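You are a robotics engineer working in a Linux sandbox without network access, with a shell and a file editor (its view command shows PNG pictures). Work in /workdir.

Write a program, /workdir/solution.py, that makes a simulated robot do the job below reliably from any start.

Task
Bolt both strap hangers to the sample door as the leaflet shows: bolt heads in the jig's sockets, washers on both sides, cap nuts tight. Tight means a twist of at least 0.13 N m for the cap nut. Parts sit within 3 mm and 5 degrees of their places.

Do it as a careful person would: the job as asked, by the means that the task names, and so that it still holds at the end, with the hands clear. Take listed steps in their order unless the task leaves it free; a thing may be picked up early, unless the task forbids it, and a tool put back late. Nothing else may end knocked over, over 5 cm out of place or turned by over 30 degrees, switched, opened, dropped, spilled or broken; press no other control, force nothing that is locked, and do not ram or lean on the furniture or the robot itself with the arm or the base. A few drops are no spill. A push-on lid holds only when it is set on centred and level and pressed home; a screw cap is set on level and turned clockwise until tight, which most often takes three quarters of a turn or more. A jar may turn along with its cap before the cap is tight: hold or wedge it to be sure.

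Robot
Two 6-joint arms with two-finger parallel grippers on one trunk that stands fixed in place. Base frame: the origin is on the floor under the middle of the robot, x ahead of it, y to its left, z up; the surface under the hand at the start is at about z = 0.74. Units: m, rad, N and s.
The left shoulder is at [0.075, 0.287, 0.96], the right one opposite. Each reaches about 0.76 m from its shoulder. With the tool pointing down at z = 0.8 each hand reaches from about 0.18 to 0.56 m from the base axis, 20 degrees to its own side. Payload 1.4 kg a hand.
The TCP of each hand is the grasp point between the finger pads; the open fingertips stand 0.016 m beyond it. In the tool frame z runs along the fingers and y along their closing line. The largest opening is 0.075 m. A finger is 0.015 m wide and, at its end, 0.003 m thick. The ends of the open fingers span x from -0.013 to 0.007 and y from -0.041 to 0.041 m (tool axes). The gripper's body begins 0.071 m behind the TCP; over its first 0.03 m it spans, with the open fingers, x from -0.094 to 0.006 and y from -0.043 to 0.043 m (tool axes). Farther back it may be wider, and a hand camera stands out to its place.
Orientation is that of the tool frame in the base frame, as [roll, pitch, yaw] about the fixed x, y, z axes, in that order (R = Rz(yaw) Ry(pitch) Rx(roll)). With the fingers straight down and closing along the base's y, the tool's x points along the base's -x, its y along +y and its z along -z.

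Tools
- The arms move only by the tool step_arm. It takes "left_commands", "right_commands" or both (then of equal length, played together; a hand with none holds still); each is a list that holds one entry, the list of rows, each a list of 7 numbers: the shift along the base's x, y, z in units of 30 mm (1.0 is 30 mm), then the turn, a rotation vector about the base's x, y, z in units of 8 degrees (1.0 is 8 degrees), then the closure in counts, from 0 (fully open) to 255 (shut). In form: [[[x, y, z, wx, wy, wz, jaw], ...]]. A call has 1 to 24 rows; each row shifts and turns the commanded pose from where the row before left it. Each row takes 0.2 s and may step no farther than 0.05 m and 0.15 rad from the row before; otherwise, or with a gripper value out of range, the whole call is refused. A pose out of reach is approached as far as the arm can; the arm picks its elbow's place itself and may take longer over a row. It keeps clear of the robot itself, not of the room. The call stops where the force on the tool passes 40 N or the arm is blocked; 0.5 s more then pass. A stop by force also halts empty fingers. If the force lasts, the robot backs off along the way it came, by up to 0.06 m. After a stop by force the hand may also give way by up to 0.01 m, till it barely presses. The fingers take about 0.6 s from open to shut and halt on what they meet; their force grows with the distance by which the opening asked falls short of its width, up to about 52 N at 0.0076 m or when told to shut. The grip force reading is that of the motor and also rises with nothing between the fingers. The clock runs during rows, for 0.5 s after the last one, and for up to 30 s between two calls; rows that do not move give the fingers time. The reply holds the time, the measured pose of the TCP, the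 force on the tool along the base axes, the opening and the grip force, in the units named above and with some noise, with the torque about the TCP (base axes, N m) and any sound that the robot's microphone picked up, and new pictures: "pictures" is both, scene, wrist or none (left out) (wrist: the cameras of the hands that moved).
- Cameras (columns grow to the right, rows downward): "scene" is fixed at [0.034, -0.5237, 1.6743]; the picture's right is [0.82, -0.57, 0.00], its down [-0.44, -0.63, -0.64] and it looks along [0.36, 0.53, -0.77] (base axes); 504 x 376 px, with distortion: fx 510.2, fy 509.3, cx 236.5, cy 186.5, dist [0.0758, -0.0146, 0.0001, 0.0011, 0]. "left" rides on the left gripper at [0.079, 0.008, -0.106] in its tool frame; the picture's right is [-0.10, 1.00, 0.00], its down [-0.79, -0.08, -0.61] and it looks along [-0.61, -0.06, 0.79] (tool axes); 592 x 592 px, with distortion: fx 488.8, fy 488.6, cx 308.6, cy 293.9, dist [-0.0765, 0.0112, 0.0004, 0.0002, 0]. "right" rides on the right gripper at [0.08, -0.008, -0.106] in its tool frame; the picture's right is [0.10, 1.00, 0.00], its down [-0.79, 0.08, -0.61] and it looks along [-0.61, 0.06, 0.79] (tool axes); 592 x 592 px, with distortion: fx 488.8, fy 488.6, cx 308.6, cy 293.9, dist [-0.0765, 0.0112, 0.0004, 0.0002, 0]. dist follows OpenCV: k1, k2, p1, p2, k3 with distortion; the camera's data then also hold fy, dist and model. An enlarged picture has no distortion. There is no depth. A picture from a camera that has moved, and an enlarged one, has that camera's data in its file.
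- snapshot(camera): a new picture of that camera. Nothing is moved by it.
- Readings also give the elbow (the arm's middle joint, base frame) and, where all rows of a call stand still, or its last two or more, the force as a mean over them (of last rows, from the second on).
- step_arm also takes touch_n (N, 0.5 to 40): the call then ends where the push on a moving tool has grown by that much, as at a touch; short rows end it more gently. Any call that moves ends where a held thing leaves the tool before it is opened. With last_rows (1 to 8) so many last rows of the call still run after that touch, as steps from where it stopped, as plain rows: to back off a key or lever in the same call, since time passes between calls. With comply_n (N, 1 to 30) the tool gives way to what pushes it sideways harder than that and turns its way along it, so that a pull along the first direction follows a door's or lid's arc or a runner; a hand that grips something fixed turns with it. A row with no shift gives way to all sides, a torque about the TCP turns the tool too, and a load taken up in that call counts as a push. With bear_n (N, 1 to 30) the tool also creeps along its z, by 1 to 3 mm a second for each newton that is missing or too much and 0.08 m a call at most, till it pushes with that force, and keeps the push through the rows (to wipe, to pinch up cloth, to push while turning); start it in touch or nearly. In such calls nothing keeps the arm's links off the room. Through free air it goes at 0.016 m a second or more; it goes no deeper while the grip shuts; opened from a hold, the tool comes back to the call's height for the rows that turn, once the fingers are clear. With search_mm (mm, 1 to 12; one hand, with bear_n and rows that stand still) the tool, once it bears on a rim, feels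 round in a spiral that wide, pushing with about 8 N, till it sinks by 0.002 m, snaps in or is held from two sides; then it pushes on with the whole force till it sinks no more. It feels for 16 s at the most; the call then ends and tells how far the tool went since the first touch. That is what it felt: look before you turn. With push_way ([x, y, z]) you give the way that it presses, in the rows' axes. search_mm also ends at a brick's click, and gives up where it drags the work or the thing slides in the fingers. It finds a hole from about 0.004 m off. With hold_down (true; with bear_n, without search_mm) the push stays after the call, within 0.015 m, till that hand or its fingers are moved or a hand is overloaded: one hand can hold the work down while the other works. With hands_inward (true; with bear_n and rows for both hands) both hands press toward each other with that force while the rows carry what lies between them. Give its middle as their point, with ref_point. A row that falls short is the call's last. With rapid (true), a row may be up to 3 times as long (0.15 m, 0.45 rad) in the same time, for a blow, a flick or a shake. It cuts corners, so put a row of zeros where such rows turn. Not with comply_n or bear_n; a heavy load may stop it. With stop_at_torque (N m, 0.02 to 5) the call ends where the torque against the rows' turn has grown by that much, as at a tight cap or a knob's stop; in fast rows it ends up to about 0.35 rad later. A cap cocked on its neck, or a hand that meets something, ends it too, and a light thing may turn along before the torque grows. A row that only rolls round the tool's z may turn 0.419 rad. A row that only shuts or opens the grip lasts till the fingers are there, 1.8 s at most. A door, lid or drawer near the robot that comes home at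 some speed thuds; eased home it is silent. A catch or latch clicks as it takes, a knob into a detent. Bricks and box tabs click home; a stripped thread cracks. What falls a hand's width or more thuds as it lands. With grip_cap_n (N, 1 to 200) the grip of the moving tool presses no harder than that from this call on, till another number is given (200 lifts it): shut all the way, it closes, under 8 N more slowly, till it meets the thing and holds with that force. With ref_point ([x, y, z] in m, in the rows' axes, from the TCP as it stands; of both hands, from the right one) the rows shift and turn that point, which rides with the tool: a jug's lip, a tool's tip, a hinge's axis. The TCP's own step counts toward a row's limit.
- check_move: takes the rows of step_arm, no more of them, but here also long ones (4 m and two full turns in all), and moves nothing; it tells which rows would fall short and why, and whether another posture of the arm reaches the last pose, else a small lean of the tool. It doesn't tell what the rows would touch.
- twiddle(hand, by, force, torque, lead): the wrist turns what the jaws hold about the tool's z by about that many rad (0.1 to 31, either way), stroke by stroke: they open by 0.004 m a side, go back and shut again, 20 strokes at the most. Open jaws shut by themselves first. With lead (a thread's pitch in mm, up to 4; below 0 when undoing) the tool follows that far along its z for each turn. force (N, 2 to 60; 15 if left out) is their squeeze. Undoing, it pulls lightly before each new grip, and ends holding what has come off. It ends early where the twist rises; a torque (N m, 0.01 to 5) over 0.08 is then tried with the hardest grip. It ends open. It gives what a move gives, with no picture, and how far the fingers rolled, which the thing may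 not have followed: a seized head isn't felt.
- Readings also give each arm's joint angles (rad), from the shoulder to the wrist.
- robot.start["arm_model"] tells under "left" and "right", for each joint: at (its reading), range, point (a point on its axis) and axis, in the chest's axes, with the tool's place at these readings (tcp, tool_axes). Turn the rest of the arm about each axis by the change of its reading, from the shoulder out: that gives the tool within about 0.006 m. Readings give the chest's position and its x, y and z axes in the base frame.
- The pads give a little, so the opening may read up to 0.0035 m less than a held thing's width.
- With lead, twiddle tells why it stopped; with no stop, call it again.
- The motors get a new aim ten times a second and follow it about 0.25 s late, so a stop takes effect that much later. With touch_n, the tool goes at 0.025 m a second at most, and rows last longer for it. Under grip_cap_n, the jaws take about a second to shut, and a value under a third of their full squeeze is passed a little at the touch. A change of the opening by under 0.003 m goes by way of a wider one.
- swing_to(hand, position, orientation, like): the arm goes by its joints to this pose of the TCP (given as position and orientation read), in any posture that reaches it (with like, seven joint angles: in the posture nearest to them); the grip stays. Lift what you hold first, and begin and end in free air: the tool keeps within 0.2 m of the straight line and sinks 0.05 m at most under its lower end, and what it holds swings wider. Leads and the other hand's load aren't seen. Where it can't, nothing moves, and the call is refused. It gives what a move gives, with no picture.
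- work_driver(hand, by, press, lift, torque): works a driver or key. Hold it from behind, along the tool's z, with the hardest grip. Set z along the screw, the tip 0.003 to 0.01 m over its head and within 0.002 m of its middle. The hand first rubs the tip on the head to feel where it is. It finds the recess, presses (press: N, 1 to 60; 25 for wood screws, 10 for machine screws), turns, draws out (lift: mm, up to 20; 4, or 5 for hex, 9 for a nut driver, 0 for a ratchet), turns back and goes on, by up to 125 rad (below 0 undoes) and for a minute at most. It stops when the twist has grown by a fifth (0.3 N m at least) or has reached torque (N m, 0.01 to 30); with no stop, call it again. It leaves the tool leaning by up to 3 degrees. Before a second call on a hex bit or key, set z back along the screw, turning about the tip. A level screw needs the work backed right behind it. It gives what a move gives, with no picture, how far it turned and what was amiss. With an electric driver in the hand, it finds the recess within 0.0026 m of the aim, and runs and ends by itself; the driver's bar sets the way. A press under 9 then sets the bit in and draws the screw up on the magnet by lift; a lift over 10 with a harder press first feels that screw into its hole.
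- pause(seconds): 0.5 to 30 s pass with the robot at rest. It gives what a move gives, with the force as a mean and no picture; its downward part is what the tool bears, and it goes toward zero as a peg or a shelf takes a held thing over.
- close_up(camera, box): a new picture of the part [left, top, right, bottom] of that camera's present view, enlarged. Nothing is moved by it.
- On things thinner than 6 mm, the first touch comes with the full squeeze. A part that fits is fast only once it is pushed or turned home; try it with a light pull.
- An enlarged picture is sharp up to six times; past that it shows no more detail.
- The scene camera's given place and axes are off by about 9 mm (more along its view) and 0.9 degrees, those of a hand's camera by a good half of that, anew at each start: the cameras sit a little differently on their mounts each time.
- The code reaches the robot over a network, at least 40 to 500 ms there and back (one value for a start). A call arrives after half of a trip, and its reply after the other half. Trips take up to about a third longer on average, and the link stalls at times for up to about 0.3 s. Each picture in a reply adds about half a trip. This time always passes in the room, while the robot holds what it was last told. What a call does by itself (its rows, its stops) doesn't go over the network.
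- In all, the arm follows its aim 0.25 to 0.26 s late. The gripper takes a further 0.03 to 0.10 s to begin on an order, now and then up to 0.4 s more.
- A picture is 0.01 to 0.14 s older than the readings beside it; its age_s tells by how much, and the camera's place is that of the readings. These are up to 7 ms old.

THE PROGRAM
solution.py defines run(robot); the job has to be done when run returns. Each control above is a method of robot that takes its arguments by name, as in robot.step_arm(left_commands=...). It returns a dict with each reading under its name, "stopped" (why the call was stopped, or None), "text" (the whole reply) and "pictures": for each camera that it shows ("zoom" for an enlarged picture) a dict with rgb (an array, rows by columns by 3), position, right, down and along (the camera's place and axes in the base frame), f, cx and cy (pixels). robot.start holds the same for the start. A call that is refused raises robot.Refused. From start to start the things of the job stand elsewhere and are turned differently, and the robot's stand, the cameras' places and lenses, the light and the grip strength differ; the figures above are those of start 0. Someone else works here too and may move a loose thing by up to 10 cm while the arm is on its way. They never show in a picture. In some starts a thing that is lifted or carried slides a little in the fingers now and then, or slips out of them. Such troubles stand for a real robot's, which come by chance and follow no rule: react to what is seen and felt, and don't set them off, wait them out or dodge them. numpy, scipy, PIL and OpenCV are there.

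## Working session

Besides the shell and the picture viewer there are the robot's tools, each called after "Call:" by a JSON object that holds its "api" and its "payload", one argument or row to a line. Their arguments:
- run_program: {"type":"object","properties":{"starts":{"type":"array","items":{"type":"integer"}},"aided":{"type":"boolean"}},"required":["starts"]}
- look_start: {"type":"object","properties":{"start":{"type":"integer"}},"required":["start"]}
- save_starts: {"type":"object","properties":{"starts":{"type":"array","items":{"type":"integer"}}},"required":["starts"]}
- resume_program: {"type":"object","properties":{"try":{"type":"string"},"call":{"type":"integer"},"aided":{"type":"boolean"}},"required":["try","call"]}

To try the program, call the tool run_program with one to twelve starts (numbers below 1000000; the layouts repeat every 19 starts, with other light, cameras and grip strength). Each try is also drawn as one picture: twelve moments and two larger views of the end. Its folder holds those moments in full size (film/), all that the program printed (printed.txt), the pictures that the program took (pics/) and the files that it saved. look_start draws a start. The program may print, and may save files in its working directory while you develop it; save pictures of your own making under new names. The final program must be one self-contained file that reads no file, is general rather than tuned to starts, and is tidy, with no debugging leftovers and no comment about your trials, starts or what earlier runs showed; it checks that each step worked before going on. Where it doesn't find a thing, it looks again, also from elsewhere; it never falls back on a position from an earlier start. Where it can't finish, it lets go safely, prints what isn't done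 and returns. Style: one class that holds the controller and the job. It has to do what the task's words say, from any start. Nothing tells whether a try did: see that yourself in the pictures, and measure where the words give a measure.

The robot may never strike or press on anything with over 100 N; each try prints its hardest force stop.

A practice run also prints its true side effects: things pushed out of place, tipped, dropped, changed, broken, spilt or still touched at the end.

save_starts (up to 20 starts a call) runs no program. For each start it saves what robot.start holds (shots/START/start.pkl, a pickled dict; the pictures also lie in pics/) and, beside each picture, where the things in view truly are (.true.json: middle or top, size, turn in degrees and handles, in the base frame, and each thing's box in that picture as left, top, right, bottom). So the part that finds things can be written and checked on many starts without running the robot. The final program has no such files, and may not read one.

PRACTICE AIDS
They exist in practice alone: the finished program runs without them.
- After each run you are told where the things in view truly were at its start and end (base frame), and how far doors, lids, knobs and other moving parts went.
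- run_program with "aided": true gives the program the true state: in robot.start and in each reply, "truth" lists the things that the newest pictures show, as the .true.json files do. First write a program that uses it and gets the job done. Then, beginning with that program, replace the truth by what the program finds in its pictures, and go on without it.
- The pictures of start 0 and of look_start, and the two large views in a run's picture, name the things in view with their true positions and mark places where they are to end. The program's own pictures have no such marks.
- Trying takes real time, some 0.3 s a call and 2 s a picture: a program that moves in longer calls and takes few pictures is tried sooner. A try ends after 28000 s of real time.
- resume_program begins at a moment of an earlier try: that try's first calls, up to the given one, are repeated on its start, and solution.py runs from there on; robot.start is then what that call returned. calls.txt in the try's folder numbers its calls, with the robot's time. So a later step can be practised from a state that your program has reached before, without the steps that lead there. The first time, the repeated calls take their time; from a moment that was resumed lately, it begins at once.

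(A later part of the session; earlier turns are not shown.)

```bash
cd /workdir && grep -h -i -o -E "(sound|heard|thud|crack|click)[^|]{0,80}" runs/017_start*/log.txt | sort | uniq -c; for s in 39 43 49 50; do echo "== $s"; sed -n '/CHECKPOINT step4/,$p' runs/017_start$s/log.txt | grep -E "STROKE|TIGHT|RESULT" | sed 's/np.float64//g; s/np.True_/T/g; s/stopped in row \([0-9]*\).*/STOP \1/; s/lag.*wrench//' | awk '!/STROKE/ || $6>32.5' | cut -c1-150; done
```

```text
      2 heard: thud
== 39
802 1333s STROKE 32 -59.5 32.8 [-0.05, -0.05, 0.07] [-5.9, -3.7, -2.5] gap 16.8 None
804 1341s STROKE 33 -59.3 33.8 [-0.18, -0.01, 0.13] [0.1, -0.3, -1.0] gap 16.8 None
806 1346s STROKE 34 -8.6 34.0 [0.03, -0.06, -0.4] [-10.6, -3.6, -1.3] gap 16.8 STOP 4
807 1348s STROKE 35 -4.2 34.0 [0.05, -0.12, -0.15] [-10.7, -3.4, -2.2] gap 16.4 STOP 5
808 1349s STROKE 36 -4.6 34.1 [0.01, -0.11, -0.13] [-4.7, -2.2, 0.2] gap 16.8 STOP 4
809 1350s STROKE 37 -1.8 34.2 [0.06, -0.1, -0.09] [-0.9, -0.2, 1.6] gap 16.8 STOP 4
810 1352s STROKE 38 -2.4 34.2 [0.11, 0.05, -0.11] [-1.2, -0.7, -0.2] gap 16.8 STOP 4
813 1355s TIGHT 3 turned 0.5  [ 1.82  2.32 -1.14 -0.2   0.48 -0.65] [-0.19, -0.02, 0.28] gap 16.8 50.8 None
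814 1357s TIGHT 6 turned -1.5  [ 0.32  2.37 -1.29 -0.17  0.11 -0.96] [-0.23, -0.1, 0.45] gap 16.8 50.8 None
815 1358s TIGHT 9 turned -4.5  [-2.36  1.23 -1.58  0.12 -0.59 -0.97] [-0.22, -0.12, 0.4] gap 16.8 51.1 None
816 1360s TIGHT 12 turned -7.3  [-2.7   1.17 -1.56  0.14 -0.66 -1.01] [-0.28, 0.06, 0.47] gap 16.8 51.0 None
817 1362s TIGHT 15 turned -9.9  [-0.29  2.71 -1.25 -0.26 -0.   -1.11] [-0.23, 0.01, 0.56] gap 16.8 51.3 None
818 1363s TIGHT 18 turned -12.9  [-0.78  2.51 -1.2  -0.23 -0.12 -1.13] [-0.17, -0.01, 0.57] gap 16.8 51.3 None
819 1365s TIGHT 21 turned -15.9  [ 5.43  5.77 -0.48 -1.04  1.55 -1.26] [-0.11, -0.08, 0.65] gap 16.8 51.1 None
820 1367s TIGHT 24 turned -18.6  [10.05  8.47  0.16 -1.69  2.84 -1.49] [-0.16, 0.0, 0.71] gap 16.8 51.2 None
821 1368s TIGHT 27 turned -21.7  [14.88 11.3   0.84 -2.36  4.19 -1.74] [-0.25, 0.01, 0.55] gap 16.8 51.0 None
827 1372s RESULT nut ((16.544541229248154), T) [0.33 0.45 0.53]
942 1672s STROKE 32 -60.6 33.0 [-0.03, 0.03, 0.08] [-0.5, 0.1, 0.0] gap 16.8 None
944 1681s STROKE 33 -59.9 34.0 [-0.04, -0.03, 0.1] [-4.3, -3.0, -0.4] gap 16.8 None
946 1686s STROKE 34 -7.4 34.1 [0.11, 0.06, -0.32] [-9.6, -4.3, 0.4] gap 16.8 STOP 4
947 1688s STROKE 35 -9.3 34.3 [0.14, -0.02, -0.02] [-4.5, -2.8, 0.7] gap 16.8 STOP 5
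948 1689s STROKE 36 -1.3 34.3 [0.19, -0.07, 0.01] [-3.2, -3.0, -0.3] gap 17.2 STOP 4
949 1690s STROKE 37 -1.5 34.3 [0.19, -0.02, -0.04] [-1.1, 0.1, 0.9] gap 17.2 STOP 4
950 1692s STROKE 38 -1.5 34.4 [0.23, 0.01, -0.05] [-0.1, 0.0, 0.3] gap 17.2 STOP 4
953 1695s TIGHT 3 turned 0.0  [-6.2  -1.98  0.26  0.61 -1.32 -0.58] [0.0, 0.07, 0.26] gap 16.8 26.8 None
954 1696s TIGHT 6 turned -2.7  [-5.62 -1.4   0.48  0.39 -1.17 -0.7 ] [-0.05, 0.14, 0.38] gap 17.2 27.1 None
955 1698s TIGHT 9 turned -5.6  [-0.88  1.5   1.24 -0.4   0.14 -0.69] [0.08, -0.03, 0.3] gap 17.6 28.8 None
956 1700s TIGHT 12 turned -8.8  [-1.08  1.45  1.2  -0.4   0.1  -0.67] [0.03, 0.02, 0.28] gap 17.6 29.1 None
957 1701s TIGHT 15 turned -11.8  [-1.67  1.22  1.21 -0.35 -0.03 -0.67] [0.03, 0.01, 0.37] gap 17.6 30.0 None
958 1703s TIGHT 18 turned -14.7  [-0.77  1.69  1.61 -0.48  0.27 -0.69] [0.02, -0.04, 0.3] gap 18.0 30.9 None
959 1704s TIGHT 21 turned -17.8  [ 2.87  3.87  2.12 -1.03  1.3  -0.75] [-0.06, 0.08, 0.29] gap 18.0 31.3 None
960 1706s TIGHT 24 turned -20.7  [ 1.83  3.31  1.98 -0.87  1.05 -0.78] [-0.02, 0.01, 0.35] gap 18.0 31.4 None
961 1708s TIGHT 27 turned -24.0  [ 7.    6.32  2.76 -1.62  2.49 -0.89] [-0.05, -0.1, 0.27] gap 18.0 31.9 None
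967 1711s RESULT nut ((8.459901051959076), T) [ 0.04 -0.04  0.79]
1328 2324s STROKE 32 -59.9 33.0 [0.07, -0.03, 0.05] [-6.2, 0.4, -0.7] gap 16.8 None
1330 2332s STROKE 33 -59.6 34.0 [-0.03, 0.11, 0.04] [2.6, -0.1, 0.7] gap 21.6 None
1332 2340s STROKE 34 -59.8 35.0 [0.02, -0.04, 0.04] [-1.3, 0.1, 0.2] gap 21.6 None
1334 2347s STROKE 35 -59.7 36.0 [-0.06, 0.05, 0.06] [-1.2, 1.0, 0.0] gap 21.6 None
1338 2356s STROKE 36 -60.3 37.0 [-0.01, 0.07, -0.02] [1.4, 0.4, 0.1] gap 21.6 None
1340 2364s STROKE 37 -59.6 38.0 [0.04, 0.16, -0.02] [3.8, -0.3, 1.3] gap 21.6 None
1342 2372s STROKE 38 -59.5 39.0 [-0.03, 0.05, 0.05] [-3.7, 0.6, -0.3] gap 21.6 None
1344 2380s STROKE 39 -59.9 40.0 [0.01, 0.09, 0.02] [-0.7, -0.3, 1.0] gap 21.6 None
1346 2387s STROKE 40 -59.9 41.0 [-0.03, -0.02, 0.05] [-2.6, 0.8, 0.5] gap 21.6 None
1348 2394s STROKE 41 -59.8 42.0 [-0.01, 0.1, 0.01] [3.0, -0.4, 1.1] gap 21.6 None
1352 2403s STROKE 42 -60.1 43.0 [-0.02, 0.0, 0.07] [0.6, 0.0, 0.7] gap 21.6 None
1354 2411s STROKE 43 -59.6 44.0 [-0.04, 0.11, 0.04] [3.2, -0.5, 0.8] gap 21.6 None
1356 2419s STROKE 44 -59.7 45.0 [-0.04, 0.0, 0.01] [-5.2, 0.9, 0.1] gap 21.6 None
1358 2426s STROKE 45 -59.5 46.0 [-0.03, 0.01, 0.05] [-5.1, 1.6, 0.8] gap 21.6 None
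1360 2435s STROKE 46 -59.9 47.0 [0.07, 0.01, 0.02] [3.2, 0.2, 1.2] gap 16.8 None
1362 2442s STROKE 47 -59.5 47.9 [-0.04, 0.17, 0.02] [3.3, 0.1, 0.9] gap 21.6 None
1366 2451s STROKE 48 -60.4 49.0 [-0.05, 0.05, 0.02] [1.9, -0.6, 0.4] gap 21.6 None
1368 2459s STROKE 49 -58.9 49.9 [-0.05, -0.01, 0.1] [-3.0, 0.5, 1.4] gap 16.8 None
1370 2467s STROKE 50 -60.0 50.9 [-0.03, 0.15, -0.05] [7.3, -0.6, 0.9] gap 21.6 None
1372 2475s STROKE 51 -59.4 51.9 [0.06, 0.16, -0.01] [3.7, -1.4, 2.1] gap 16.8 None
1374 2481s STROKE 52 -7.7 52.1 [0.0, 0.04, -0.08] [-3.5, 1.7, 0.0] gap 21.6 STOP 4
1377 2484s TIGHT 3 turned -1.1  [-0.85  1.52 -0.18 -0.23 -0.3  -0.45] [-0.08, -0.07, 0.11] gap 21.6 46.3 None
1378 2486s TIGHT 6 turned -3.9  [ 0.47  1.14 -0.12 -0.1   0.02 -0.47] [-0.05, -0.06, 0.18] gap 21.6 46.4 None
1379 2487s TIGHT 9 turned -6.6  [-3.43  2.27 -0.63 -0.37 -1.03 -0.59] [-0.05, 0.08, 0.27] gap 21.6 45.9 None
1380 2489s TIGHT 12 turned -9.4  [-7.43  3.78 -1.08 -0.73 -2.11 -0.73] [-0.06, 0.0, 0.32] gap 21.6 46.1 None
1381 2490s TIGHT 15 turned -12.3  [-3.07  2.39 -0.61 -0.38 -0.95 -0.63] [-0.06, 0.04, 0.25] gap 21.6 45.7 None
1382 2492s TIGHT 18 turned -15.2  [ 3.7   0.59  0.12  0.09  0.87 -0.59] [-0.12, -0.04, 0.3] gap 22.0 46.9 None
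1383 2494s TIGHT 21 turned -18.1  [ 2.33  1.15 -0.12  0.    0.47 -0.64] [-0.17, -0.03, 0.31] gap 22.0 47.0 None
1384 2496s TIGHT 24 turned -22.5  [-3.85  2.19 -1.09 -0.5  -1.17 -0.35] [0.23, -0.1, 0.12] gap 18.4 40.2 None
1385 2497s TIGHT 27 turned -25.3  [-1.33  1.88 -0.81 -0.42 -0.49 -0.42] [0.15, 0.07, 0.11] gap 18.4 40.2 None
1391 2501s RESULT nut ((17.74432948038965), False) [ 0.84 -0.09  0.5 ]
1507 2783s STROKE 32 -60.2 32.9 [0.05, -0.01, 0.08] [-2.6, 2.0, 1.5] gap 16.8 None
1509 2789s STROKE 33 -60.5 33.9 [0.04, -0.05, 0.02] [-2.3, 0.0, -1.2] gap 22.0 None
1511 2796s STROKE 34 -59.8 34.9 [0.02, -0.07, 0.03] [-4.9, 1.2, -0.7] gap 22.0 None
1513 2802s STROKE 35 -59.9 35.9 [0.05, 0.03, 0.04] [0.3, 0.0, 1.3] gap 22.0 None
1517 2811s STROKE 36 -59.9 36.9 [0.06, 0.08, 0.04] [0.1, 1.0, 1.8] gap 16.8 None
1519 2818s STROKE 37 -60.6 37.9 [0.01, -0.04, 0.01] [-1.9, 0.4, -0.6] gap 22.0 None
1521 2825s STROKE 38 -59.7 38.9 [0.05, -0.04, 0.08] [-1.6, 1.5, -0.7] gap 22.0 None
1523 2832s STROKE 39 -59.6 39.9 [-0.08, 0.07, 0.02] [-0.1, 2.1, 2.7] gap 16.8 None
1525 2839s STROKE 40 -60.4 40.9 [0.04, 0.04, 0.08] [-0.3, 0.6, 0.4] gap 21.6 None
1527 2846s STROKE 41 -59.9 41.9 [0.02, 0.03, 0.02] [-2.6, 1.2, 0.8] gap 22.0 None
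1531 2853s STROKE 42 -59.8 42.9 [-0.01, 0.1, 0.02] [1.8, 0.1, 1.2] gap 22.0 None
1533 2860s STROKE 43 -60.5 43.9 [0.03, 0.06, 0.04] [0.4, 0.1, 0.8] gap 22.0 None
1535 2867s STROKE 44 -59.7 44.9 [0.02, 0.07, 0.06] [0.2, 1.6, 2.9] gap 16.8 None
1537 2874s STROKE 45 -60.4 45.9 [0.02, 0.05, 0.04] [-0.8, 0.7, 1.4] gap 22.0 None
1539 2881s STROKE 46 -59.4 46.9 [-0.01, 0.07, 0.03] [-1.1, 2.1, 2.9] gap 16.8 None
1541 2887s STROKE 47 -38.4 47.5 [0.06, -0.2, -0.08] [-0.5, -0.8, 2.2] gap 17.2 STOP 8
1544 2890s TIGHT 3 turned -0.5  [ 6.57 -0.13 -2.29  0.08  1.03 -0.68] [-0.04, 0.03, 0.2] gap 17.2 27.4 None
1545 2892s TIGHT 6 turned -3.0  [ 7.71 -0.12 -2.19  0.11  1.35 -0.86] [-0.05, 0.05, 0.26] gap 17.2 29.1 None
1551 2896s RESULT nut ((14.556196103247112), T) [-0.48 -0.1   1.36]
== 43
688 1142s STROKE 32 -59.2 32.8 [-0.01, -0.05, 0.03] [-1.4, -1.6, 0.0] gap 16.9 None
690 1150s STROKE 33 -59.0 33.8 [-0.07, 0.03, 0.08] [-1.6, -1.3, -1.3] gap 16.6 None
692 1154s STROKE 34 -11.5 34.0 [0.06, 0.0, -0.1] [-5.0, -1.2, -0.6] gap 16.9 STOP 4
693 1156s STROKE 35 -1.7 34.0 [0.04, -0.02, -0.01] [0.1, -0.4, -0.5] gap 17.2 STOP 4
694 1157s STROKE 36 -1.5 34.1 [0.14, -0.08, 0.04] [-4.9, -3.1, 0.2] gap 17.2 STOP 4
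695 1158s STROKE 37 -2.3 34.1 [0.09, -0.04, 0.06] [1.1, 0.5, 0.9] gap 17.7 STOP 4
696 1159s STROKE 38 -0.3 34.1 [0.1, -0.03, 0.03] [2.3, 0.9, 0.6] gap 17.4 STOP 4
699 1163s TIGHT 3 turned 1.4  [ 8.34  5.19  0.56 -0.94  2.24 -0.63] [-0.18, -0.02, 0.31] gap 16.9 49.9 None
700 1164s TIGHT 6 turned -1.4  [ 5.6   4.48  0.27 -0.74  1.54 -0.84] [-0.19, -0.07, 0.35] gap 16.9 49.8 None
701 1166s TIGHT 9 turned -4.2  [ 1.61  2.72 -0.18 -0.28  0.52 -0.95] [-0.23, 0.07, 0.42] gap 16.9 50.0 None
702 1167s TIGHT 12 turned -6.9  [ 3.28  3.94  0.09 -0.59  0.99 -1.04] [-0.27, 0.11, 0.5] gap 16.9 49.9 None
703 1169s TIGHT 15 turned -9.8  [ 3.28  4.3   0.07 -0.66  0.99 -1.11] [-0.23, 0.02, 0.41] gap 16.9 50.1 None
704 1170s TIGHT 18 turned -12.3  [ 5.04  5.44  0.33 -0.95  1.47 -1.26] [-0.22, -0.01, 0.53] gap 16.9 50.4 None
705 1172s TIGHT 21 turned -15.1  [10.3   8.4   0.92 -1.68  2.85 -1.42] [-0.23, 0.01, 0.59] gap 16.9 49.7 None
706 1174s TIGHT 24 turned -17.8  [ 8.    7.72  0.75 -1.5   2.29 -1.55] [-0.23, 0.12, 0.66] gap 16.9 50.2 None
707 1175s TIGHT 27 turned -20.8  [17.69 13.12  1.78 -2.78  4.83 -1.88] [-0.24, 0.15, 0.67] gap 17.2 50.0 None
713 1179s RESULT nut ((19.505986871152633), T) [0.78 0.33 0.7 ]
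828 1480s STROKE 32 -59.7 33.0 [-0.03, -0.03, 0.04] [-3.3, -2.0, -0.3] gap 16.9 None
830 1488s STROKE 33 -59.6 34.0 [0.01, -0.04, 0.12] [-0.3, -0.6, -0.6] gap 16.6 None
832 1493s STROKE 34 -9.0 34.1 [-0.02, 0.04, -0.33] [-8.8, -3.7, 0.2] gap 16.6 STOP 4
833 1494s STROKE 35 -3.9 34.2 [0.07, -0.04, -0.31] [-5.0, -2.0, 0.5] gap 16.6 STOP 4
834 1496s STROKE 36 -3.3 34.3 [0.17, 0.01, -0.12] [-2.8, 0.3, -0.1] gap 16.9 STOP 5
835 1497s STROKE 37 -2.8 34.3 [0.19, -0.01, -0.05] [-2.5, -2.0, -0.6] gap 17.2 STOP 4
836 1498s STROKE 38 -0.2 34.3 [0.2, -0.06, -0.02] [-0.8, -1.4, 0.6] gap 17.2 STOP 4
839 1501s TIGHT 3 turned 0.3  [-0.15  1.35  1.01 -0.33  0.25 -0.57] [-0.03, 0.08, 0.23] gap 16.9 25.2 None
840 1503s TIGHT 6 turned -2.9  [-0.71  1.15  1.08 -0.35  0.09 -0.61] [0.09, 0.02, 0.24] gap 17.2 27.4 None
841 1505s TIGHT 9 turned -5.9  [ 0.05  1.74  1.22 -0.5   0.33 -0.61] [0.02, 0.1, 0.35] gap 17.2 28.3 None
842 1506s TIGHT 12 turned -8.8  [-0.16  1.8   1.28 -0.52  0.3  -0.65] [0.04, 0.18, 0.31] gap 17.7 29.0 None
843 1508s TIGHT 15 turned -11.8  [ 0.8   2.52  1.48 -0.71  0.6  -0.66] [0.0, 0.11, 0.32] gap 17.7 29.5 None
844 1509s TIGHT 18 turned -15.0  [ 2.67  3.37  1.95 -0.95  1.14 -0.64] [0.03, 0.09, 0.26] gap 17.7 31.3 None
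845 1511s TIGHT 21 turned -18.1  [ 6.15  5.25  2.44 -1.43  2.12 -0.69] [0.02, -0.03, 0.28] gap 18.2 30.9 None
846 1512s TIGHT 24 turned -21.0  [-0.26  1.79  1.65 -0.52  0.42 -0.65] [0.0, 0.08, 0.25] gap 18.2 31.5 None
847 1514s TIGHT 27 turned -23.9  [ 0.71  2.36  1.9  -0.63  0.74 -0.7 ] [-0.03, 0.05, 0.32] gap 18.2 31.8 None
853 1518s RESULT nut ((11.385750969575351), T) [-0.02 -0.19  0.78]
== 49
890 1748s STROKE 32 -59.4 32.8 [0.07, 0.04, 0.09] [2.7, 1.7, 1.3] gap 16.6 None
892 1756s STROKE 33 -59.3 33.8 [-0.01, -0.04, 0.05] [-4.8, -2.0, -0.2] gap 16.6 None
894 1765s STROKE 34 -59.3 34.8 [0.04, -0.02, 0.07] [-4.9, -3.4, -0.2] gap 16.6 None
896 1773s STROKE 35 -59.2 35.8 [-0.07, 0.01, 0.01] [1.1, 0.6, 2.0] gap 16.4 None
900 1782s STROKE 36 -59.4 36.8 [0.0, -0.08, -0.02] [-5.4, -2.6, 0.1] gap 16.6 None
902 1791s STROKE 37 -59.7 37.8 [0.0, -0.04, -0.06] [-2.2, -0.5, 1.1] gap 16.6 None
904 1799s STROKE 38 -59.2 38.8 [-0.06, -0.07, 0.06] [-5.3, -3.3, 0.4] gap 16.6 None
906 1807s STROKE 39 -59.2 39.8 [-0.01, -0.04, 0.05] [-4.3, -2.4, -1.0] gap 16.6 None
908 1815s STROKE 40 -59.3 40.7 [0.03, 0.03, 0.03] [-1.7, -0.2, -0.7] gap 16.4 None
910 1823s STROKE 41 -59.4 41.7 [0.03, 0.0, 0.06] [-2.9, -1.2, 0.0] gap 16.4 None
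914 1833s STROKE 42 -59.3 42.7 [-0.02, -0.11, 0.04] [-5.8, -3.2, 0.1] gap 16.4 None
916 1840s STROKE 43 -21.3 43.1 [0.04, 0.03, -0.33] [-3.2, 0.2, 1.1] gap 16.4 STOP 6
919 1844s TIGHT 3 turned 0.2  [-0.72  1.84 -1.57 -0.17 -0.32 -0.77] [-0.01, 0.06, 0.1] gap 16.4 29.9 None
920 1846s TIGHT 6 turned -2.4  [-5.6   0.48 -2.04  0.25 -1.55 -0.99] [0.05, -0.08, 0.21] gap 16.4 30.3 None
926 1850s RESULT nut ((28.884276837743094), T) [-0.37  0.2  -1.57]
1042 2175s STROKE 32 -60.2 33.0 [0.04, -0.06, 0.05] [-6.9, -3.4, 0.7] gap 16.6 None
1044 2184s STROKE 33 -59.4 33.9 [-0.07, 0.1, 0.11] [2.1, 0.9, 0.2] gap 16.6 None
1046 2190s STROKE 34 -14.1 34.2 [0.07, -0.05, -0.24] [-1.1, 0.2, 0.3] gap 16.9 STOP 4
1047 2191s STROKE 35 -6.0 34.3 [0.09, -0.05, -0.21] [-1.1, 0.1, -0.9] gap 16.9 STOP 5
1048 2193s STROKE 36 -3.3 34.3 [0.09, 0.12, -0.01] [0.4, -0.2, -0.3] gap 17.2 STOP 4
1049 2194s STROKE 37 -0.7 34.3 [0.14, 0.13, -0.16] [0.6, 0.0, -0.1] gap 16.6 STOP 4
1050 2196s STROKE 38 -3.7 34.4 [0.11, 0.15, 0.0] [2.0, 0.9, 0.6] gap 17.2 STOP 4
1053 2200s TIGHT 3 turned 2.0  [ 8.27  6.05  1.33 -1.37  2.42 -0.9 ] [-0.13, 0.06, 0.49] gap 16.9 49.8 None
1059 2204s RESULT nut ((13.630156575737761), T) [-0.56 -0.28  0.41]
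1176 2541s STROKE 32 -59.5 32.8 [-0.01, 0.09, 0.03] [3.0, -0.8, 0.7] gap 16.6 None
1178 2548s STROKE 33 -58.5 33.8 [0.04, -0.07, -0.07] [0.5, -0.2, 0.3] gap 16.9 STOP 10
1180 2554s STROKE 34 -7.5 33.9 [0.03, -0.01, -0.36] [-9.9, 3.8, -0.6] gap 16.6 STOP 4
1181 2555s STROKE 35 -3.2 34.0 [0.05, -0.06, -0.35] [-5.5, 1.6, 0.1] gap 16.6 STOP 4
1182 2557s STROKE 36 -3.4 34.0 [0.06, -0.07, -0.27] [-5.1, 1.7, 0.1] gap 16.6 STOP 4
1183 2558s STROKE 37 -3.5 34.1 [0.13, -0.08, -0.03] [0.4, -0.6, 0.5] gap 16.9 STOP 4
1186 2562s TIGHT 3 turned 0.6  [ 1.52  0.86 -0.04  0.02  0.35 -0.66] [0.01, 0.14, 0.33] gap 16.4 50.2 None
1187 2564s TIGHT 6 turned -1.9  [ 3.71  0.62  0.2   0.07  0.93 -0.79] [0.0, 0.23, 0.44] gap 16.4 49.8 None
1188 2566s TIGHT 9 turned -4.6  [ 1.93  1.61 -0.   -0.16  0.46 -0.89] [-0.03, 0.18, 0.49] gap 16.4 49.4 None
1189 2568s TIGHT 12 turned -7.3  [ 6.9   0.48  0.64  0.18  1.81 -0.94] [-0.07, 0.04, 0.46] gap 16.4 50.2 None
1190 2570s TIGHT 15 turned -10.1  [ 5.75  1.12  0.62  0.03  1.51 -1.03] [-0.08, 0.14, 0.54] gap 16.4 49.9 None
1191 2572s TIGHT 18 turned -12.5  [ 9.53  0.49  1.01  0.23  2.5  -1.19] [0.02, 0.24, 0.63] gap 16.4 49.6 None
1192 2573s TIGHT 21 turned -15.2  [12.97 -0.09  1.43  0.43  3.43 -1.33] [0.08, 0.11, 0.74] gap 16.4 49.4 None
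1193 2575s TIGHT 24 turned -18.6  [13.32 -0.44  1.55  0.57  3.53 -1.32] [-0.02, 0.1, 0.65] gap 16.9 49.9 None
1194 2577s TIGHT 27 turned -21.4  [15.71 -0.61  1.89  0.63  4.2  -1.47] [0.08, 0.12, 0.7] gap 17.2 50.0 None
1200 2582s RESULT nut ((19.914842435165383), T) [0.11 0.01 0.85]
1314 2919s STROKE 32 -59.6 32.8 [-0.08, -0.05, 0.03] [-6.0, 0.9, -0.2] gap 16.6 None
1316 2927s STROKE 33 -59.2 33.8 [-0.06, -0.03, 0.1] [-3.0, 0.6, -0.5] gap 16.6 None
1318 2933s STROKE 34 -9.0 34.0 [0.05, 0.01, -0.37] [-4.3, 3.6, 0.2] gap 16.6 STOP 4
1319 2935s STROKE 35 -3.3 34.0 [0.06, -0.03, -0.26] [-2.4, 1.4, -0.8] gap 16.6 STOP 5
1320 2936s STROKE 36 -4.1 34.1 [-0.02, -0.08, -0.27] [-2.5, 2.2, -0.5] gap 16.6 STOP 4
1321 2938s STROKE 37 -3.2 34.2 [0.11, -0.09, 0.07] [-1.3, 0.0, -0.1] gap 16.9 STOP 4
1322 2939s STROKE 38 -0.1 34.2 [0.12, -0.2, 0.01] [-0.6, -0.4, 0.5] gap 16.9 STOP 4
1325 2943s TIGHT 3 turned 0.0  [-1.16  2.14  0.13 -0.2  -0.28 -0.67] [-0.06, 0.22, 0.36] gap 16.9 41.7 None
1326 2945s TIGHT 6 turned -2.8  [-0.32  2.25  0.32 -0.19 -0.04 -0.74] [-0.06, 0.07, 0.42] gap 16.9 41.5 None
1327 2947s TIGHT 9 turned -5.3  [ 0.96  2.32  0.37 -0.18  0.29 -0.87] [0.0, 0.22, 0.49] gap 16.9 41.3 None
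1333 2951s RESULT nut ((23.20758421936893), T) [0.38 0.34 0.44]
== 50
949 1744s STROKE 32 -59.5 32.9 [-0.19, 0.05, 0.03] [4.3, 3.3, 1.0] gap 16.6 None
951 1752s STROKE 33 -59.2 33.9 [-0.09, 0.09, 0.14] [0.5, 0.7, 0.2] gap 16.6 None
953 1758s STROKE 34 -12.1 34.1 [0.02, -0.05, -0.45] [-9.1, -2.4, 0.6] gap 16.6 STOP 4
954 1759s STROKE 35 -4.1 34.2 [0.15, -0.04, -0.13] [-7.9, -3.0, 0.2] gap 16.6 STOP 4
955 1761s STROKE 36 -4.9 34.2 [0.29, 0.05, 0.1] [-2.5, -1.4, 0.0] gap 17.1 STOP 4
956 1762s STROKE 37 -1.3 34.3 [0.23, 0.0, 0.04] [-0.8, -0.4, 0.0] gap 17.1 STOP 4
957 1764s STROKE 38 -2.0 34.3 [0.23, -0.09, -0.1] [-0.2, -0.1, -0.9] gap 17.1 STOP 4
960 1768s TIGHT 3 turned 0.4  [-2.14  1.23  2.43 -0.42  0.23 -0.78] [-0.01, 0.11, 0.34] gap 17.1 34.4 None
961 1770s TIGHT 6 turned -2.6  [-1.53  1.95  2.45 -0.55  0.42 -0.85] [-0.02, 0.07, 0.37] gap 17.1 34.5 None
967 1775s RESULT nut ((21.695649404698212), T) [0.58 0.62 0.97]
1085 2107s STROKE 32 -60.0 32.9 [-0.04, -0.05, 0.0] [-0.6, -0.3, 0.6] gap 16.7 None
1087 2115s STROKE 33 -59.7 33.9 [0.03, -0.06, 0.07] [-1.7, -2.2, -0.9] gap 16.6 None
1089 2121s STROKE 34 -5.8 34.0 [0.13, 0.06, -0.27] [-8.5, -4.6, 1.1] gap 16.7 STOP 4
1090 2122s STROKE 35 -4.0 34.1 [0.08, 0.0, -0.35] [-0.9, -0.9, 0.5] gap 16.7 STOP 4
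1091 2124s STROKE 36 -3.9 34.2 [0.08, -0.05, -0.33] [-4.7, -2.7, 0.0] gap 16.7 STOP 4
1092 2126s STROKE 37 -6.6 34.3 [0.06, -0.03, -0.35] [-3.7, -0.7, 0.2] gap 16.7 STOP 5
1093 2127s STROKE 38 -3.0 34.3 [0.18, -0.08, 0.02] [-0.5, 0.1, 1.2] gap 16.7 STOP 5
1096 2131s TIGHT 3 turned 0.8  [-1.05  0.87  0.19 -0.1  -0.09 -0.7 ] [-0.06, 0.19, 0.38] gap 16.7 54.9 None
1097 2133s TIGHT 6 turned -1.7  [ 3.38  3.67  0.85 -0.85  1.13 -0.83] [-0.03, 0.25, 0.56] gap 16.7 55.1 None
1098 2135s TIGHT 9 turned -4.5  [ 3.09  4.23  0.77 -0.95  1.06 -0.92] [0.05, 0.11, 0.6] gap 16.7 55.1 None
1099 2137s TIGHT 12 turned -7.2  [ 0.98  3.49  0.55 -0.73  0.51 -1.  ] [0.0, 0.2, 0.6] gap 16.7 54.7 None
1100 2139s TIGHT 15 turned -10.0  [-1.89  2.12  0.21 -0.36 -0.26 -1.04] [0.04, 0.09, 0.64] gap 16.7 55.4 None
1101 2141s TIGHT 18 turned -12.6  [ 0.61  3.45  0.61 -0.69  0.45 -1.12] [0.09, 0.1, 0.68] gap 16.7 55.1 None
1102 2143s TIGHT 21 turned -15.3  [-3.36  1.78  0.15 -0.25 -0.6  -1.16] [0.04, 0.1, 0.77] gap 16.7 55.0 None
1103 2145s TIGHT 24 turned -18.1  [ 3.21  5.64  1.16 -1.25  1.24 -1.34] [0.08, 0.16, 0.8] gap 16.7 54.8 None
1104 2146s TIGHT 27 turned -21.7  [ 5.93  6.46  1.52 -1.45  2.01 -1.29] [0.08, 0.1, 0.72] gap 17.3 55.5 None
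1110 2151s RESULT nut ((14.437013749192642), T) [0.11 0.06 0.85]
1234 2496s STROKE 32 -59.5 32.8 [0.03, -0.08, 0.06] [-5.9, 1.3, -0.1] gap 16.7 None
1236 2504s STROKE 33 -58.7 33.7 [-0.07, 0.04, 0.16] [-8.5, 1.4, 0.4] gap 16.6 None
1238 2510s STROKE 34 -10.7 33.9 [0.03, -0.17, -0.36] [-8.8, 4.0, -0.4] gap 16.7 STOP 4
1239 2512s STROKE 35 -3.0 34.0 [0.01, -0.05, -0.38] [-2.5, 1.2, -0.1] gap 16.7 STOP 4
1240 2513s STROKE 36 -3.0 34.0 [-0.03, -0.07, -0.17] [-4.3, 1.2, -0.2] gap 16.7 STOP 4
1241 2515s STROKE 37 -2.4 34.1 [-0.02, -0.07, -0.02] [-3.0, 1.7, 1.2] gap 16.7 STOP 4
1242 2516s STROKE 38 -0.5 34.1 [0.02, -0.16, 0.02] [-1.0, 0.2, 0.1] gap 16.7 STOP 4
1245 2520s TIGHT 3 turned 0.1  [ 3.15 -0.04 -0.8   0.22  0.47 -0.53] [-0.13, 0.1, 0.32] gap 16.7 32.9 None
1246 2522s TIGHT 6 turned -2.7  [ 0.37  1.41 -1.05 -0.17 -0.26 -0.7 ] [-0.14, 0.02, 0.38] gap 17.1 34.3 None
1247 2524s TIGHT 9 turned -5.5  [ 7.29 -0.31 -0.21  0.32  1.61 -0.71] [-0.13, 0.08, 0.41] gap 17.1 34.9 None
1248 2526s TIGHT 12 turned -8.4  [ 6.69 -0.07 -0.16  0.26  1.48 -0.75] [-0.13, 0.06, 0.4] gap 17.5 35.5 None
1249 2528s TIGHT 15 turned -11.2  [ 7.71 -0.21 -0.03  0.3   1.76 -0.82] [-0.11, 0.14, 0.48] gap 17.5 35.9 None
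1255 2532s RESULT nut ((16.882298572476582), T) [ 0.84 -0.15  0.43]
1367 2857s STROKE 32 -60.1 32.8 [-0.03, 0.06, 0.03] [0.6, -1.0, -0.8] gap 16.6 None
1369 2866s STROKE 33 -59.3 33.8 [-0.07, 0.04, 0.06] [0.1, -0.2, -0.9] gap 16.6 None
1371 2871s STROKE 34 -8.1 34.0 [0.06, 0.05, -0.35] [-4.9, 3.6, -0.3] gap 16.7 STOP 4
1372 2873s STROKE 35 -3.6 34.0 [0.01, -0.05, -0.34] [-4.4, 2.8, -0.4] gap 16.7 STOP 5
1373 2875s STROKE 36 -5.0 34.1 [0.04, -0.07, -0.32] [-0.6, 1.7, -0.5] gap 16.7 STOP 4
1374 2876s STROKE 37 -4.1 34.2 [0.09, -0.07, 0.0] [-2.5, 0.4, 0.0] gap 16.7 STOP 4
1375 2878s STROKE 38 -1.2 34.2 [0.09, -0.1, 0.07] [-0.7, 0.0, 0.3] gap 16.7 STOP 4
1378 2882s TIGHT 3 turned 1.2  [-1.29  2.77  0.71 -0.3  -0.19 -0.94] [-0.02, -0.01, 0.34] gap 16.7 32.5 None
1384 2886s RESULT nut ((21.243373978979626), T) [-0.3   0.06  0.57]
```

```bash
cd /workdir; for s in 38 39 40 41 42 43 49 50; do echo "=== $s"; sed -n '/CHECKPOINT step1/,/CHECKPOINT step3/p' runs/017_start$s/log.txt | grep -E "PICK|sunk|room|SETBACK|RESULT|thud" | sed 's/np.float64//g; s/np.True_/T/g; s/np.False_/F/g; s/\(\.[0-9]\)[0-9]\{5,\}/\1/g; s/  */ /g' | cut -c1-110; done
```

```text
=== 38
276 429s PICK left door [403.79 351.18 739.93] 1 27
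302 465s sunk [-1. 0.53 -5.23 0.18 0.45 0.01]
302 465s room 28.2 [-0.87 0.51 29.47 0.18 0.45 0.01]
307 469s room 16.9 [-1.55 0.92 19.66 0.45 0.96 0. ]
314 476s room 4.2 [-1.1 1.03 8.37 0.65 1.53 0.02]
321 483s room -0.7 [-0.66 0.07 3.31 0.54 1.62 -0.06]
327 490s RESULT door [(65.7), T] [-0.47 0.13 0.32 -0.03 0.11 -0.15]
350 535s PICK left hanger [516.28 302.54 762. ] 70 15
372 573s RESULT hanger [(78.5), False] [-0.69 -2.35 -0.12 0. -0.12 0.16]
375 582s PICK right hanger [289.62 -2.57 762.01] 55 39
435 663s SETBACK the right arm was stopped: it fell short
451 686s sunk [-0.77 -0.97 -2.72 -0.86 0.18 0.2 ]
463 698s sunk [-1.3 -0.21 -5.28 -0.01 1.19 -0.02]
463 698s room 8.5 [-1.25 -0.22 11.22 -0.01 1.19 -0.02]
467 703s room 4.1 [ 0.07 0.14 6.72 -0.18 1.15 -0.02]
472 710s room 3.8 [ 0.63 0.52 6.48 -0.19 1.17 -0.06]
477 716s RESULT hanger [(29.3), T] [-0.4 0.36 0.38 0.02 -0.26 -0.13]
500 763s PICK left hanger [519.05 300.59 762. ] 70 33
525 801s sunk [ 0.7 0.17 -4.03 0.13 0.53 -0.07]
525 801s room 11.2 [ 0.75 0.17 12.47 0.13 0.53 -0.07]
528 804s room 3.1 [-0.46 0.68 5.76 0.23 1.14 -0.09]
534 811s room 3.4 [ 0.98 -0.75 5.45 -0.1 0.89 -0.19]
539 817s RESULT hanger [(36.0), T] [-0.52 -0.27 0.27 0.01 -0.24 -0.27]
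=== 39
258 388s PICK left door [403.87 349.34 739.96] -13 24
293 430s sunk [-2.47 1.09 -7.47 0.43 1.12 0.03]
293 430s room 24.3 [-2.4 1.1 27.23 0.43 1.12 0.03]
300 437s room 13.6 [-1.49 0.31 17.1 0.58 1.21 0.04]
305 442s room 2.8 [-0.92 0.37 7.48 0.93 1.43 0.01]
311 447s room -1.0 [-0.51 0.13 3.66 0.99 1.42 0.01]
317 455s RESULT door [(65.8), T] [-0.25 -0.35 0.11 0.09 0.08 0.08]
340 500s PICK left hanger [512.11 306.68 762. ] 63 15
359 534s RESULT hanger [(79.1), False] [ 0.42 -1.57 -0.11 0. -0.12 1.03]
362 543s PICK right hanger [282.8 -4.93 762. ] 56 36
393 586s sunk [-1.44 0.57 -6.25 0.56 0.22 -0.03]
393 586s room 9.6 [-1.42 0.57 10.25 0.56 0.22 -0.03]
397 590s room 5.5 [-0.46 -0.56 5.72 0.02 0.07 -0.11]
403 598s room 5.2 [ 0.92 0.76 5.3 0.22 -0.02 -0.05]
408 604s room 5.2 [ 0.97 0.84 5.33 0.21 -0.04 -0.04]
413 611s room 5.1 [ 1.19 0.94 5.26 0.2 -0.02 -0.06]
418 617s room 5.0 [ 1.3 1.06 5.41 0.1 0.15 -0.08]
423 624s room 5.0 [ 1.22 1.08 5.59 0.09 0.25 -0.06]
428 630s SETBACK a hanger does not go down on its bolts
441 645s sunk [-0.74 -1.02 -5.85 -0.49 0.55 0.18]
441 645s room 9.3 [-0.72 -1.02 10.65 -0.49 0.55 0.18]
445 650s room 4.8 [ 0.62 0.56 6.32 -0.19 0.64 -0.19]
450 656s room 4.1 [ 1.38 0.86 6.27 -0.28 0.95 -0.25]
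455 663s RESULT hanger [(30.7), T] [ 0.05 0.19 0.22 0.05 -0.18 -0.43]
477 708s PICK left hanger [512.49 307.05 762. ] 64 30
504 748s sunk [-0.91 0.12 -6.25 0.62 0.87 -0.07]
504 748s room 8.1 [-0.9 0.13 10.25 0.62 0.87 -0.07]
509 754s room 1.8 [-0.66 0.53 4.63 0.62 1.16 -0.11]
514 760s room 1.6 [-0.35 0.43 4.37 0.56 1.19 -0.11]
519 766s RESULT hanger [(41.9), T] [-0.82 0.84 0.35 -0. -0.25 0.04]
=== 40
271 438s PICK left door [446.28 338.08 739.9 ] -7 27
306 483s sunk [ -0.93 1.18 -10.67 1.31 1.46 -0.04]
306 483s room 18.4 [-0.83 1.14 24.03 1.31 1.46 -0.04]
313 490s room 3.0 [-0.78 0.13 10.89 1.63 2.38 -0.05]
320 497s room -1.8 [-0.22 0.05 6.44 1.69 2.52 0.04]
326 505s RESULT door [(64.1), T] [ 0.04 -0.13 0.12 -0.01 -0.01 0.01]
349 551s PICK left hanger [516.75 305.16 762. ] 68 15
375 597s RESULT hanger [(79.2), False] [-0.78 -0.98 -0.1 0.03 -0.16 0.72]
378 607s PICK right hanger [285.42 -10.41 762. ] 55 36
414 659s sunk [-0.78 -1.23 -4.64 0.26 -0.34 -0.06]
414 659s room 11.5 [-0.74 -1.24 11.86 0.26 -0.34 -0.06]
419 665s room 5.4 [-0.79 -0.24 5.7 0.44 -0.12 -0. ]
425 674s room 2.9 [ 0.82 0.72 3.74 1.17 -0.53 -0.15]
430 681s RESULT hanger [(38.6), T] [-0.22 0.51 0.39 0.1 -0.18 0.19]
452 730s PICK left hanger [526.5 303.01 762. ] 67 30
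483 778s sunk [ 3.6 -0.81 3.26 1.13 5.34 0.02]
493 789s sunk [-1.15 0.14 -3.21 1.08 1.09 0.02]
493 789s room 10.5 [-1.11 0.13 13.29 1.08 1.09 0.02]
497 794s room 2.2 [-0.93 0.07 6.02 1. 1.59 0.08]
501 798s room 2.1 [0.85 0.05 5.65 1.16 1.42 0.23]
506 806s RESULT hanger [(39.2), T] [ 0.06 0.05 0.57 0.21 -0.18 0.23]
=== 41
270 469s PICK left door [505.27 387.29 739.97] 5 24
301 513s sunk [-2.29 0.47 -9.98 0.48 0.92 -0.02]
301 513s room 22.0 [-2.19 0.46 24.72 0.48 0.92 -0.02]
306 518s room 9.7 [-1.01 0.32 13.32 0.76 1.06 0.04]
311 524s room 5.7 [-0.82 0.18 9.42 0.78 1.11 0.07]
316 529s room -0.8 [-0.47 0. 3.32 0.91 1.23 0.03]
322 538s RESULT door [(60.2), T] [-0.21 -0.43 0.19 -0.01 0.11 0.04]
343 584s PICK left hanger [514.61 304.53 761.98] 73 15
362 623s RESULT hanger [(83.0), False] [ 0.92 -1.03 -0.09 0.09 -0.13 1.19]
365 633s PICK right hanger [286.41 -3.29 762.01] 56 39
393 679s sunk [-0.67 -0.27 -5.08 -0.15 0.17 0.01]
393 679s room 11.0 [-0.63 -0.27 11.42 -0.15 0.17 0.01]
398 686s room 6.1 [-0.5 -0.58 6.8 -0.16 0.27 0.01]
404 695s room 3.6 [-0.12 -0.13 4.02 0.14 0.14 -0.13]
409 703s RESULT hanger [(27.9), T] [-0.76 -0.47 0.36 0.03 -0.23 -0.19]
413 719s SETBACK a hanger is not where it was
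441 779s PICK left hanger [522.3 301.12 762. ] 76 30
469 827s sunk [-0.88 -0.35 -6.8 -0.33 0.68 -0.06]
469 827s room 8.1 [-0.84 -0.35 9.7 -0.33 0.68 -0.06]
473 832s room 4.1 [-0.53 -0.18 5.94 -0.25 0.77 -0.07]
479 840s room 4.0 [ 0.92 -0.55 5.38 -0.23 0.55 -0.06]
484 847s RESULT hanger [(34.5), T] [-0.65 -0.92 0.33 -0. -0.21 0. ]
=== 42
272 492s PICK left door [523.07 351.63 739.96] -3 24
302 536s sunk [-2. 0.75 -9.66 0.51 0.78 0.19]
302 536s room 22.5 [-1.9 0.72 25.04 0.51 0.78 0.19]
307 541s room 8.0 [-1.46 0.3 12.46 0.94 1.28 0.14]
312 548s room 0.9 [-1.4 0.58 6.2 1.18 1.48 0.12]
318 556s RESULT door [(63.1), T] [-0.23 0.61 0.18 0.06 0.03 -0.03]
339 604s PICK left hanger [521.38 302.11 762. ] 75 15
359 643s RESULT hanger [(85.2), False] [-1.04 -0.25 -0.09 0.07 -0.15 0.66]
362 653s PICK right hanger [274.39 -4.52 762. ] 55 36
386 694s sunk [ 0.5 -0.63 -2.49 -0.44 -0.01 -0.06]
404 715s sunk [-0.74 -0.77 -5.9 -0.32 0.23 -0.04]
404 715s room 10.0 [-0.7 -0.78 10.6 -0.32 0.23 -0.04]
408 720s room 4.3 [-0.06 -0.24 5.53 -0.33 0.48 -0.02]
414 729s room 4.4 [ 1.52 0.84 5.01 -0.17 0.21 -0.22]
419 737s RESULT hanger [(30.3), T] [ 0.06 0.29 0.34 0.02 -0.22 -0.09]
435 768s SETBACK the left arm was stopped: stopped in row 10 (left hand): the held thing left the tool; the co
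464 834s PICK left hanger [529.77 300.78 762. ] 78 30
492 884s sunk [-1.04 0.44 -5.09 -0. 0.43 -0.12]
492 884s room 10.4 [-1.01 0.43 11.41 -0. 0.43 -0.12]
496 888s room 5.5 [-0.4 0.36 6.73 -0.08 0.52 -0.1 ]
502 898s room 1.6 [ 0.53 -0.22 3.59 -0.16 0.85 -0.01]
507 905s RESULT hanger [(39.4), T] [-0.11 -0.11 0.35 -0. -0.25 -0.08]
=== 43
266 394s PICK left door [508.14 345.45 739.98] -6 24
298 431s sunk [ -3.06 1.16 -11.99 0.5 1.19 0.1 ]
298 431s room 19.4 [-3. 1.16 22.71 0.5 1.19 0.1 ]
304 437s room 5.7 [-1.01 0.22 9.74 0.67 1.41 0.06]
311 443s room -0.9 [-0.49 -0.07 3.23 0.73 1.42 0.06]
317 450s RESULT door [(64.5), T] [-0.1 -0.17 0.19 -0.04 0.1 -0.06]
338 490s PICK left hanger [512.71 306.09 762. ] 65 15
357 524s RESULT hanger [(83.5), False] [ 1.11 -1.63 -0.07 0.06 -0.04 1.5 ]
360 534s PICK right hanger [281.63 -1.16 762. ] 57 39
384 568s sunk [-0.78 -0.55 -6.71 0.87 0.81 0.19]
384 568s room 7.7 [-0.76 -0.54 9.79 0.87 0.81 0.19]
390 576s room 4.6 [1.41 0.19 6.14 1.18 0.56 0.19]
395 582s room 4.6 [1.44 0.14 6.21 1.16 0.58 0.31]
400 588s room 4.6 [1.6 0.2 6.23 1.13 0.6 0.43]
405 594s room 4.6 [1.53 0.18 6.27 1.1 0.62 0.54]
410 599s room 4.6 [1.6 0.17 6.28 1.04 0.63 0.59]
415 605s room 4.6 [1.75 0.14 6.23 1.05 0.6 0.64]
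420 611s SETBACK a hanger does not go down on its bolts
440 633s sunk [-0.67 -0.39 -6.69 0.13 0.84 -0. ]
440 633s room 7.9 [-0.65 -0.39 9.81 0.13 0.84 -0. ]
446 640s room 4.4 [ 1.25 0.32 6.07 0.35 0.71 -0.15]
451 647s RESULT hanger [(26.9), T] [-0.32 0.11 0.53 0. -0.27 -0.06]
473 691s PICK left hanger [513.1 303.25 762. ] 66 30
482 706s SETBACK a hanger does not show in the hand
492 724s SETBACK a hanger does not show in the hand
499 733s SETBACK a hanger does not show in the hand
502 743s set_jaws [-3.6 -2.4 -1.8 2. -1.7 -0.2] gap 74.9 grip 0.1 heard: thud
=== 49
294 537s PICK left door [504.74 373.2 739.99] -7 27
330 590s sunk [ -2.38 2.56 -10.63 -0.44 0.93 0.13]
330 590s room 21.4 [-2.3 2.55 24.07 -0.44 0.93 0.13]
337 599s room 4.1 [-0.8 0.44 7.92 -0.54 1.43 0. ]
342 605s room -1.2 [-0.36 0.53 2.1 -0.35 1.44 -0. ]
348 614s RESULT door [(68.3), T] [-0.07 1.04 0.09 0.03 0.02 -0.09]
370 664s PICK left hanger [505.52 313.68 761.99] 51 15
393 710s RESULT hanger [(77.0), False] [-1.9 -2.06 -0.1 0.03 -0.05 0.75]
396 720s PICK right hanger [291.76 -7.04 762. ] 55 39
421 766s sunk [-1.85 -0.65 -5.22 -0.61 3.21 0.02]
421 766s room 4.0 [-1.82 -0.65 11.28 -0.61 3.21 0.02]
425 772s room 1.4 [-0.37 -0.26 8.04 -0.49 2.92 0.02]
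430 780s RESULT hanger [(21.6), T] [-0.79 -0.27 0.41 -0.23 -0.17 0.2 ]
454 836s PICK left hanger [515.79 310.82 761.99] 57 33
484 886s sunk [-0.48 1.43 -5.3 -1.86 1.19 -0.3 ]
484 886s room 8.1 [-0.45 1.43 11.2 -1.86 1.19 -0.3 ]
491 896s room 1.7 [-0.28 1.43 5.42 -1.11 1.53 -0.07]
497 905s room 1.2 [ 1.34 1.33 4.99 -1.87 1.47 -0.27]
502 913s RESULT hanger [(36.4), T] [ 0.38 0.77 0.55 0. -0.2 -0.01]
=== 50
277 508s PICK left door [456.28 340.96 739.95] -8 27
307 552s sunk [-1.61 1.14 -5.97 0.52 0.66 -0.06]
307 552s room 26.3 [-1.49 1.1 28.73 0.52 0.66 -0.06]
314 561s room 14.8 [-1.83 0.58 18.44 0.74 1.1 0.05]
319 568s room 5.3 [-0.93 0.87 9.76 0.95 1.31 0.1 ]
325 576s room -0.9 [-0.46 0. 3.72 1.05 1.29 0.14]
331 584s RESULT door [(60.4), T] [-0.11 -0.41 0.17 -0.01 0.15 0.14]
354 637s PICK left hanger [519.32 303.95 762. ] 74 15
375 680s RESULT hanger [(76.2), False] [ 0.21 -0.01 -0.09 0.06 -0.03 0.79]
378 690s PICK right hanger [285.63 -6.35 762.01] 55 36
409 742s sunk [-0.46 0.69 -0.83 0.93 -0.01 0.31]
426 766s sunk [-1.28 -0.15 -8.66 0.38 -0.45 -0.02]
426 766s room 7.3 [-1.25 -0.16 7.84 0.38 -0.45 -0.02]
432 776s room 3.6 [ 0.2 0.33 4.68 0.62 -0.97 -0.09]
437 784s RESULT hanger [(30.7), T] [-0.44 0.29 0.33 -0. -0.26 0.07]
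460 838s PICK left hanger [534.15 299.19 762. ] 77 33
488 889s sunk [-0.88 0.64 -9.17 0.52 0.46 0.06]
488 889s room 6.1 [-0.85 0.63 7.33 0.52 0.46 0.06]
494 898s room 3.2 [ 0.28 -0.15 4.59 0.36 0.56 0.08]
499 906s RESULT hanger [(38.1), T] [-0.88 0.21 0.28 0.12 -0.19 0.17]
```

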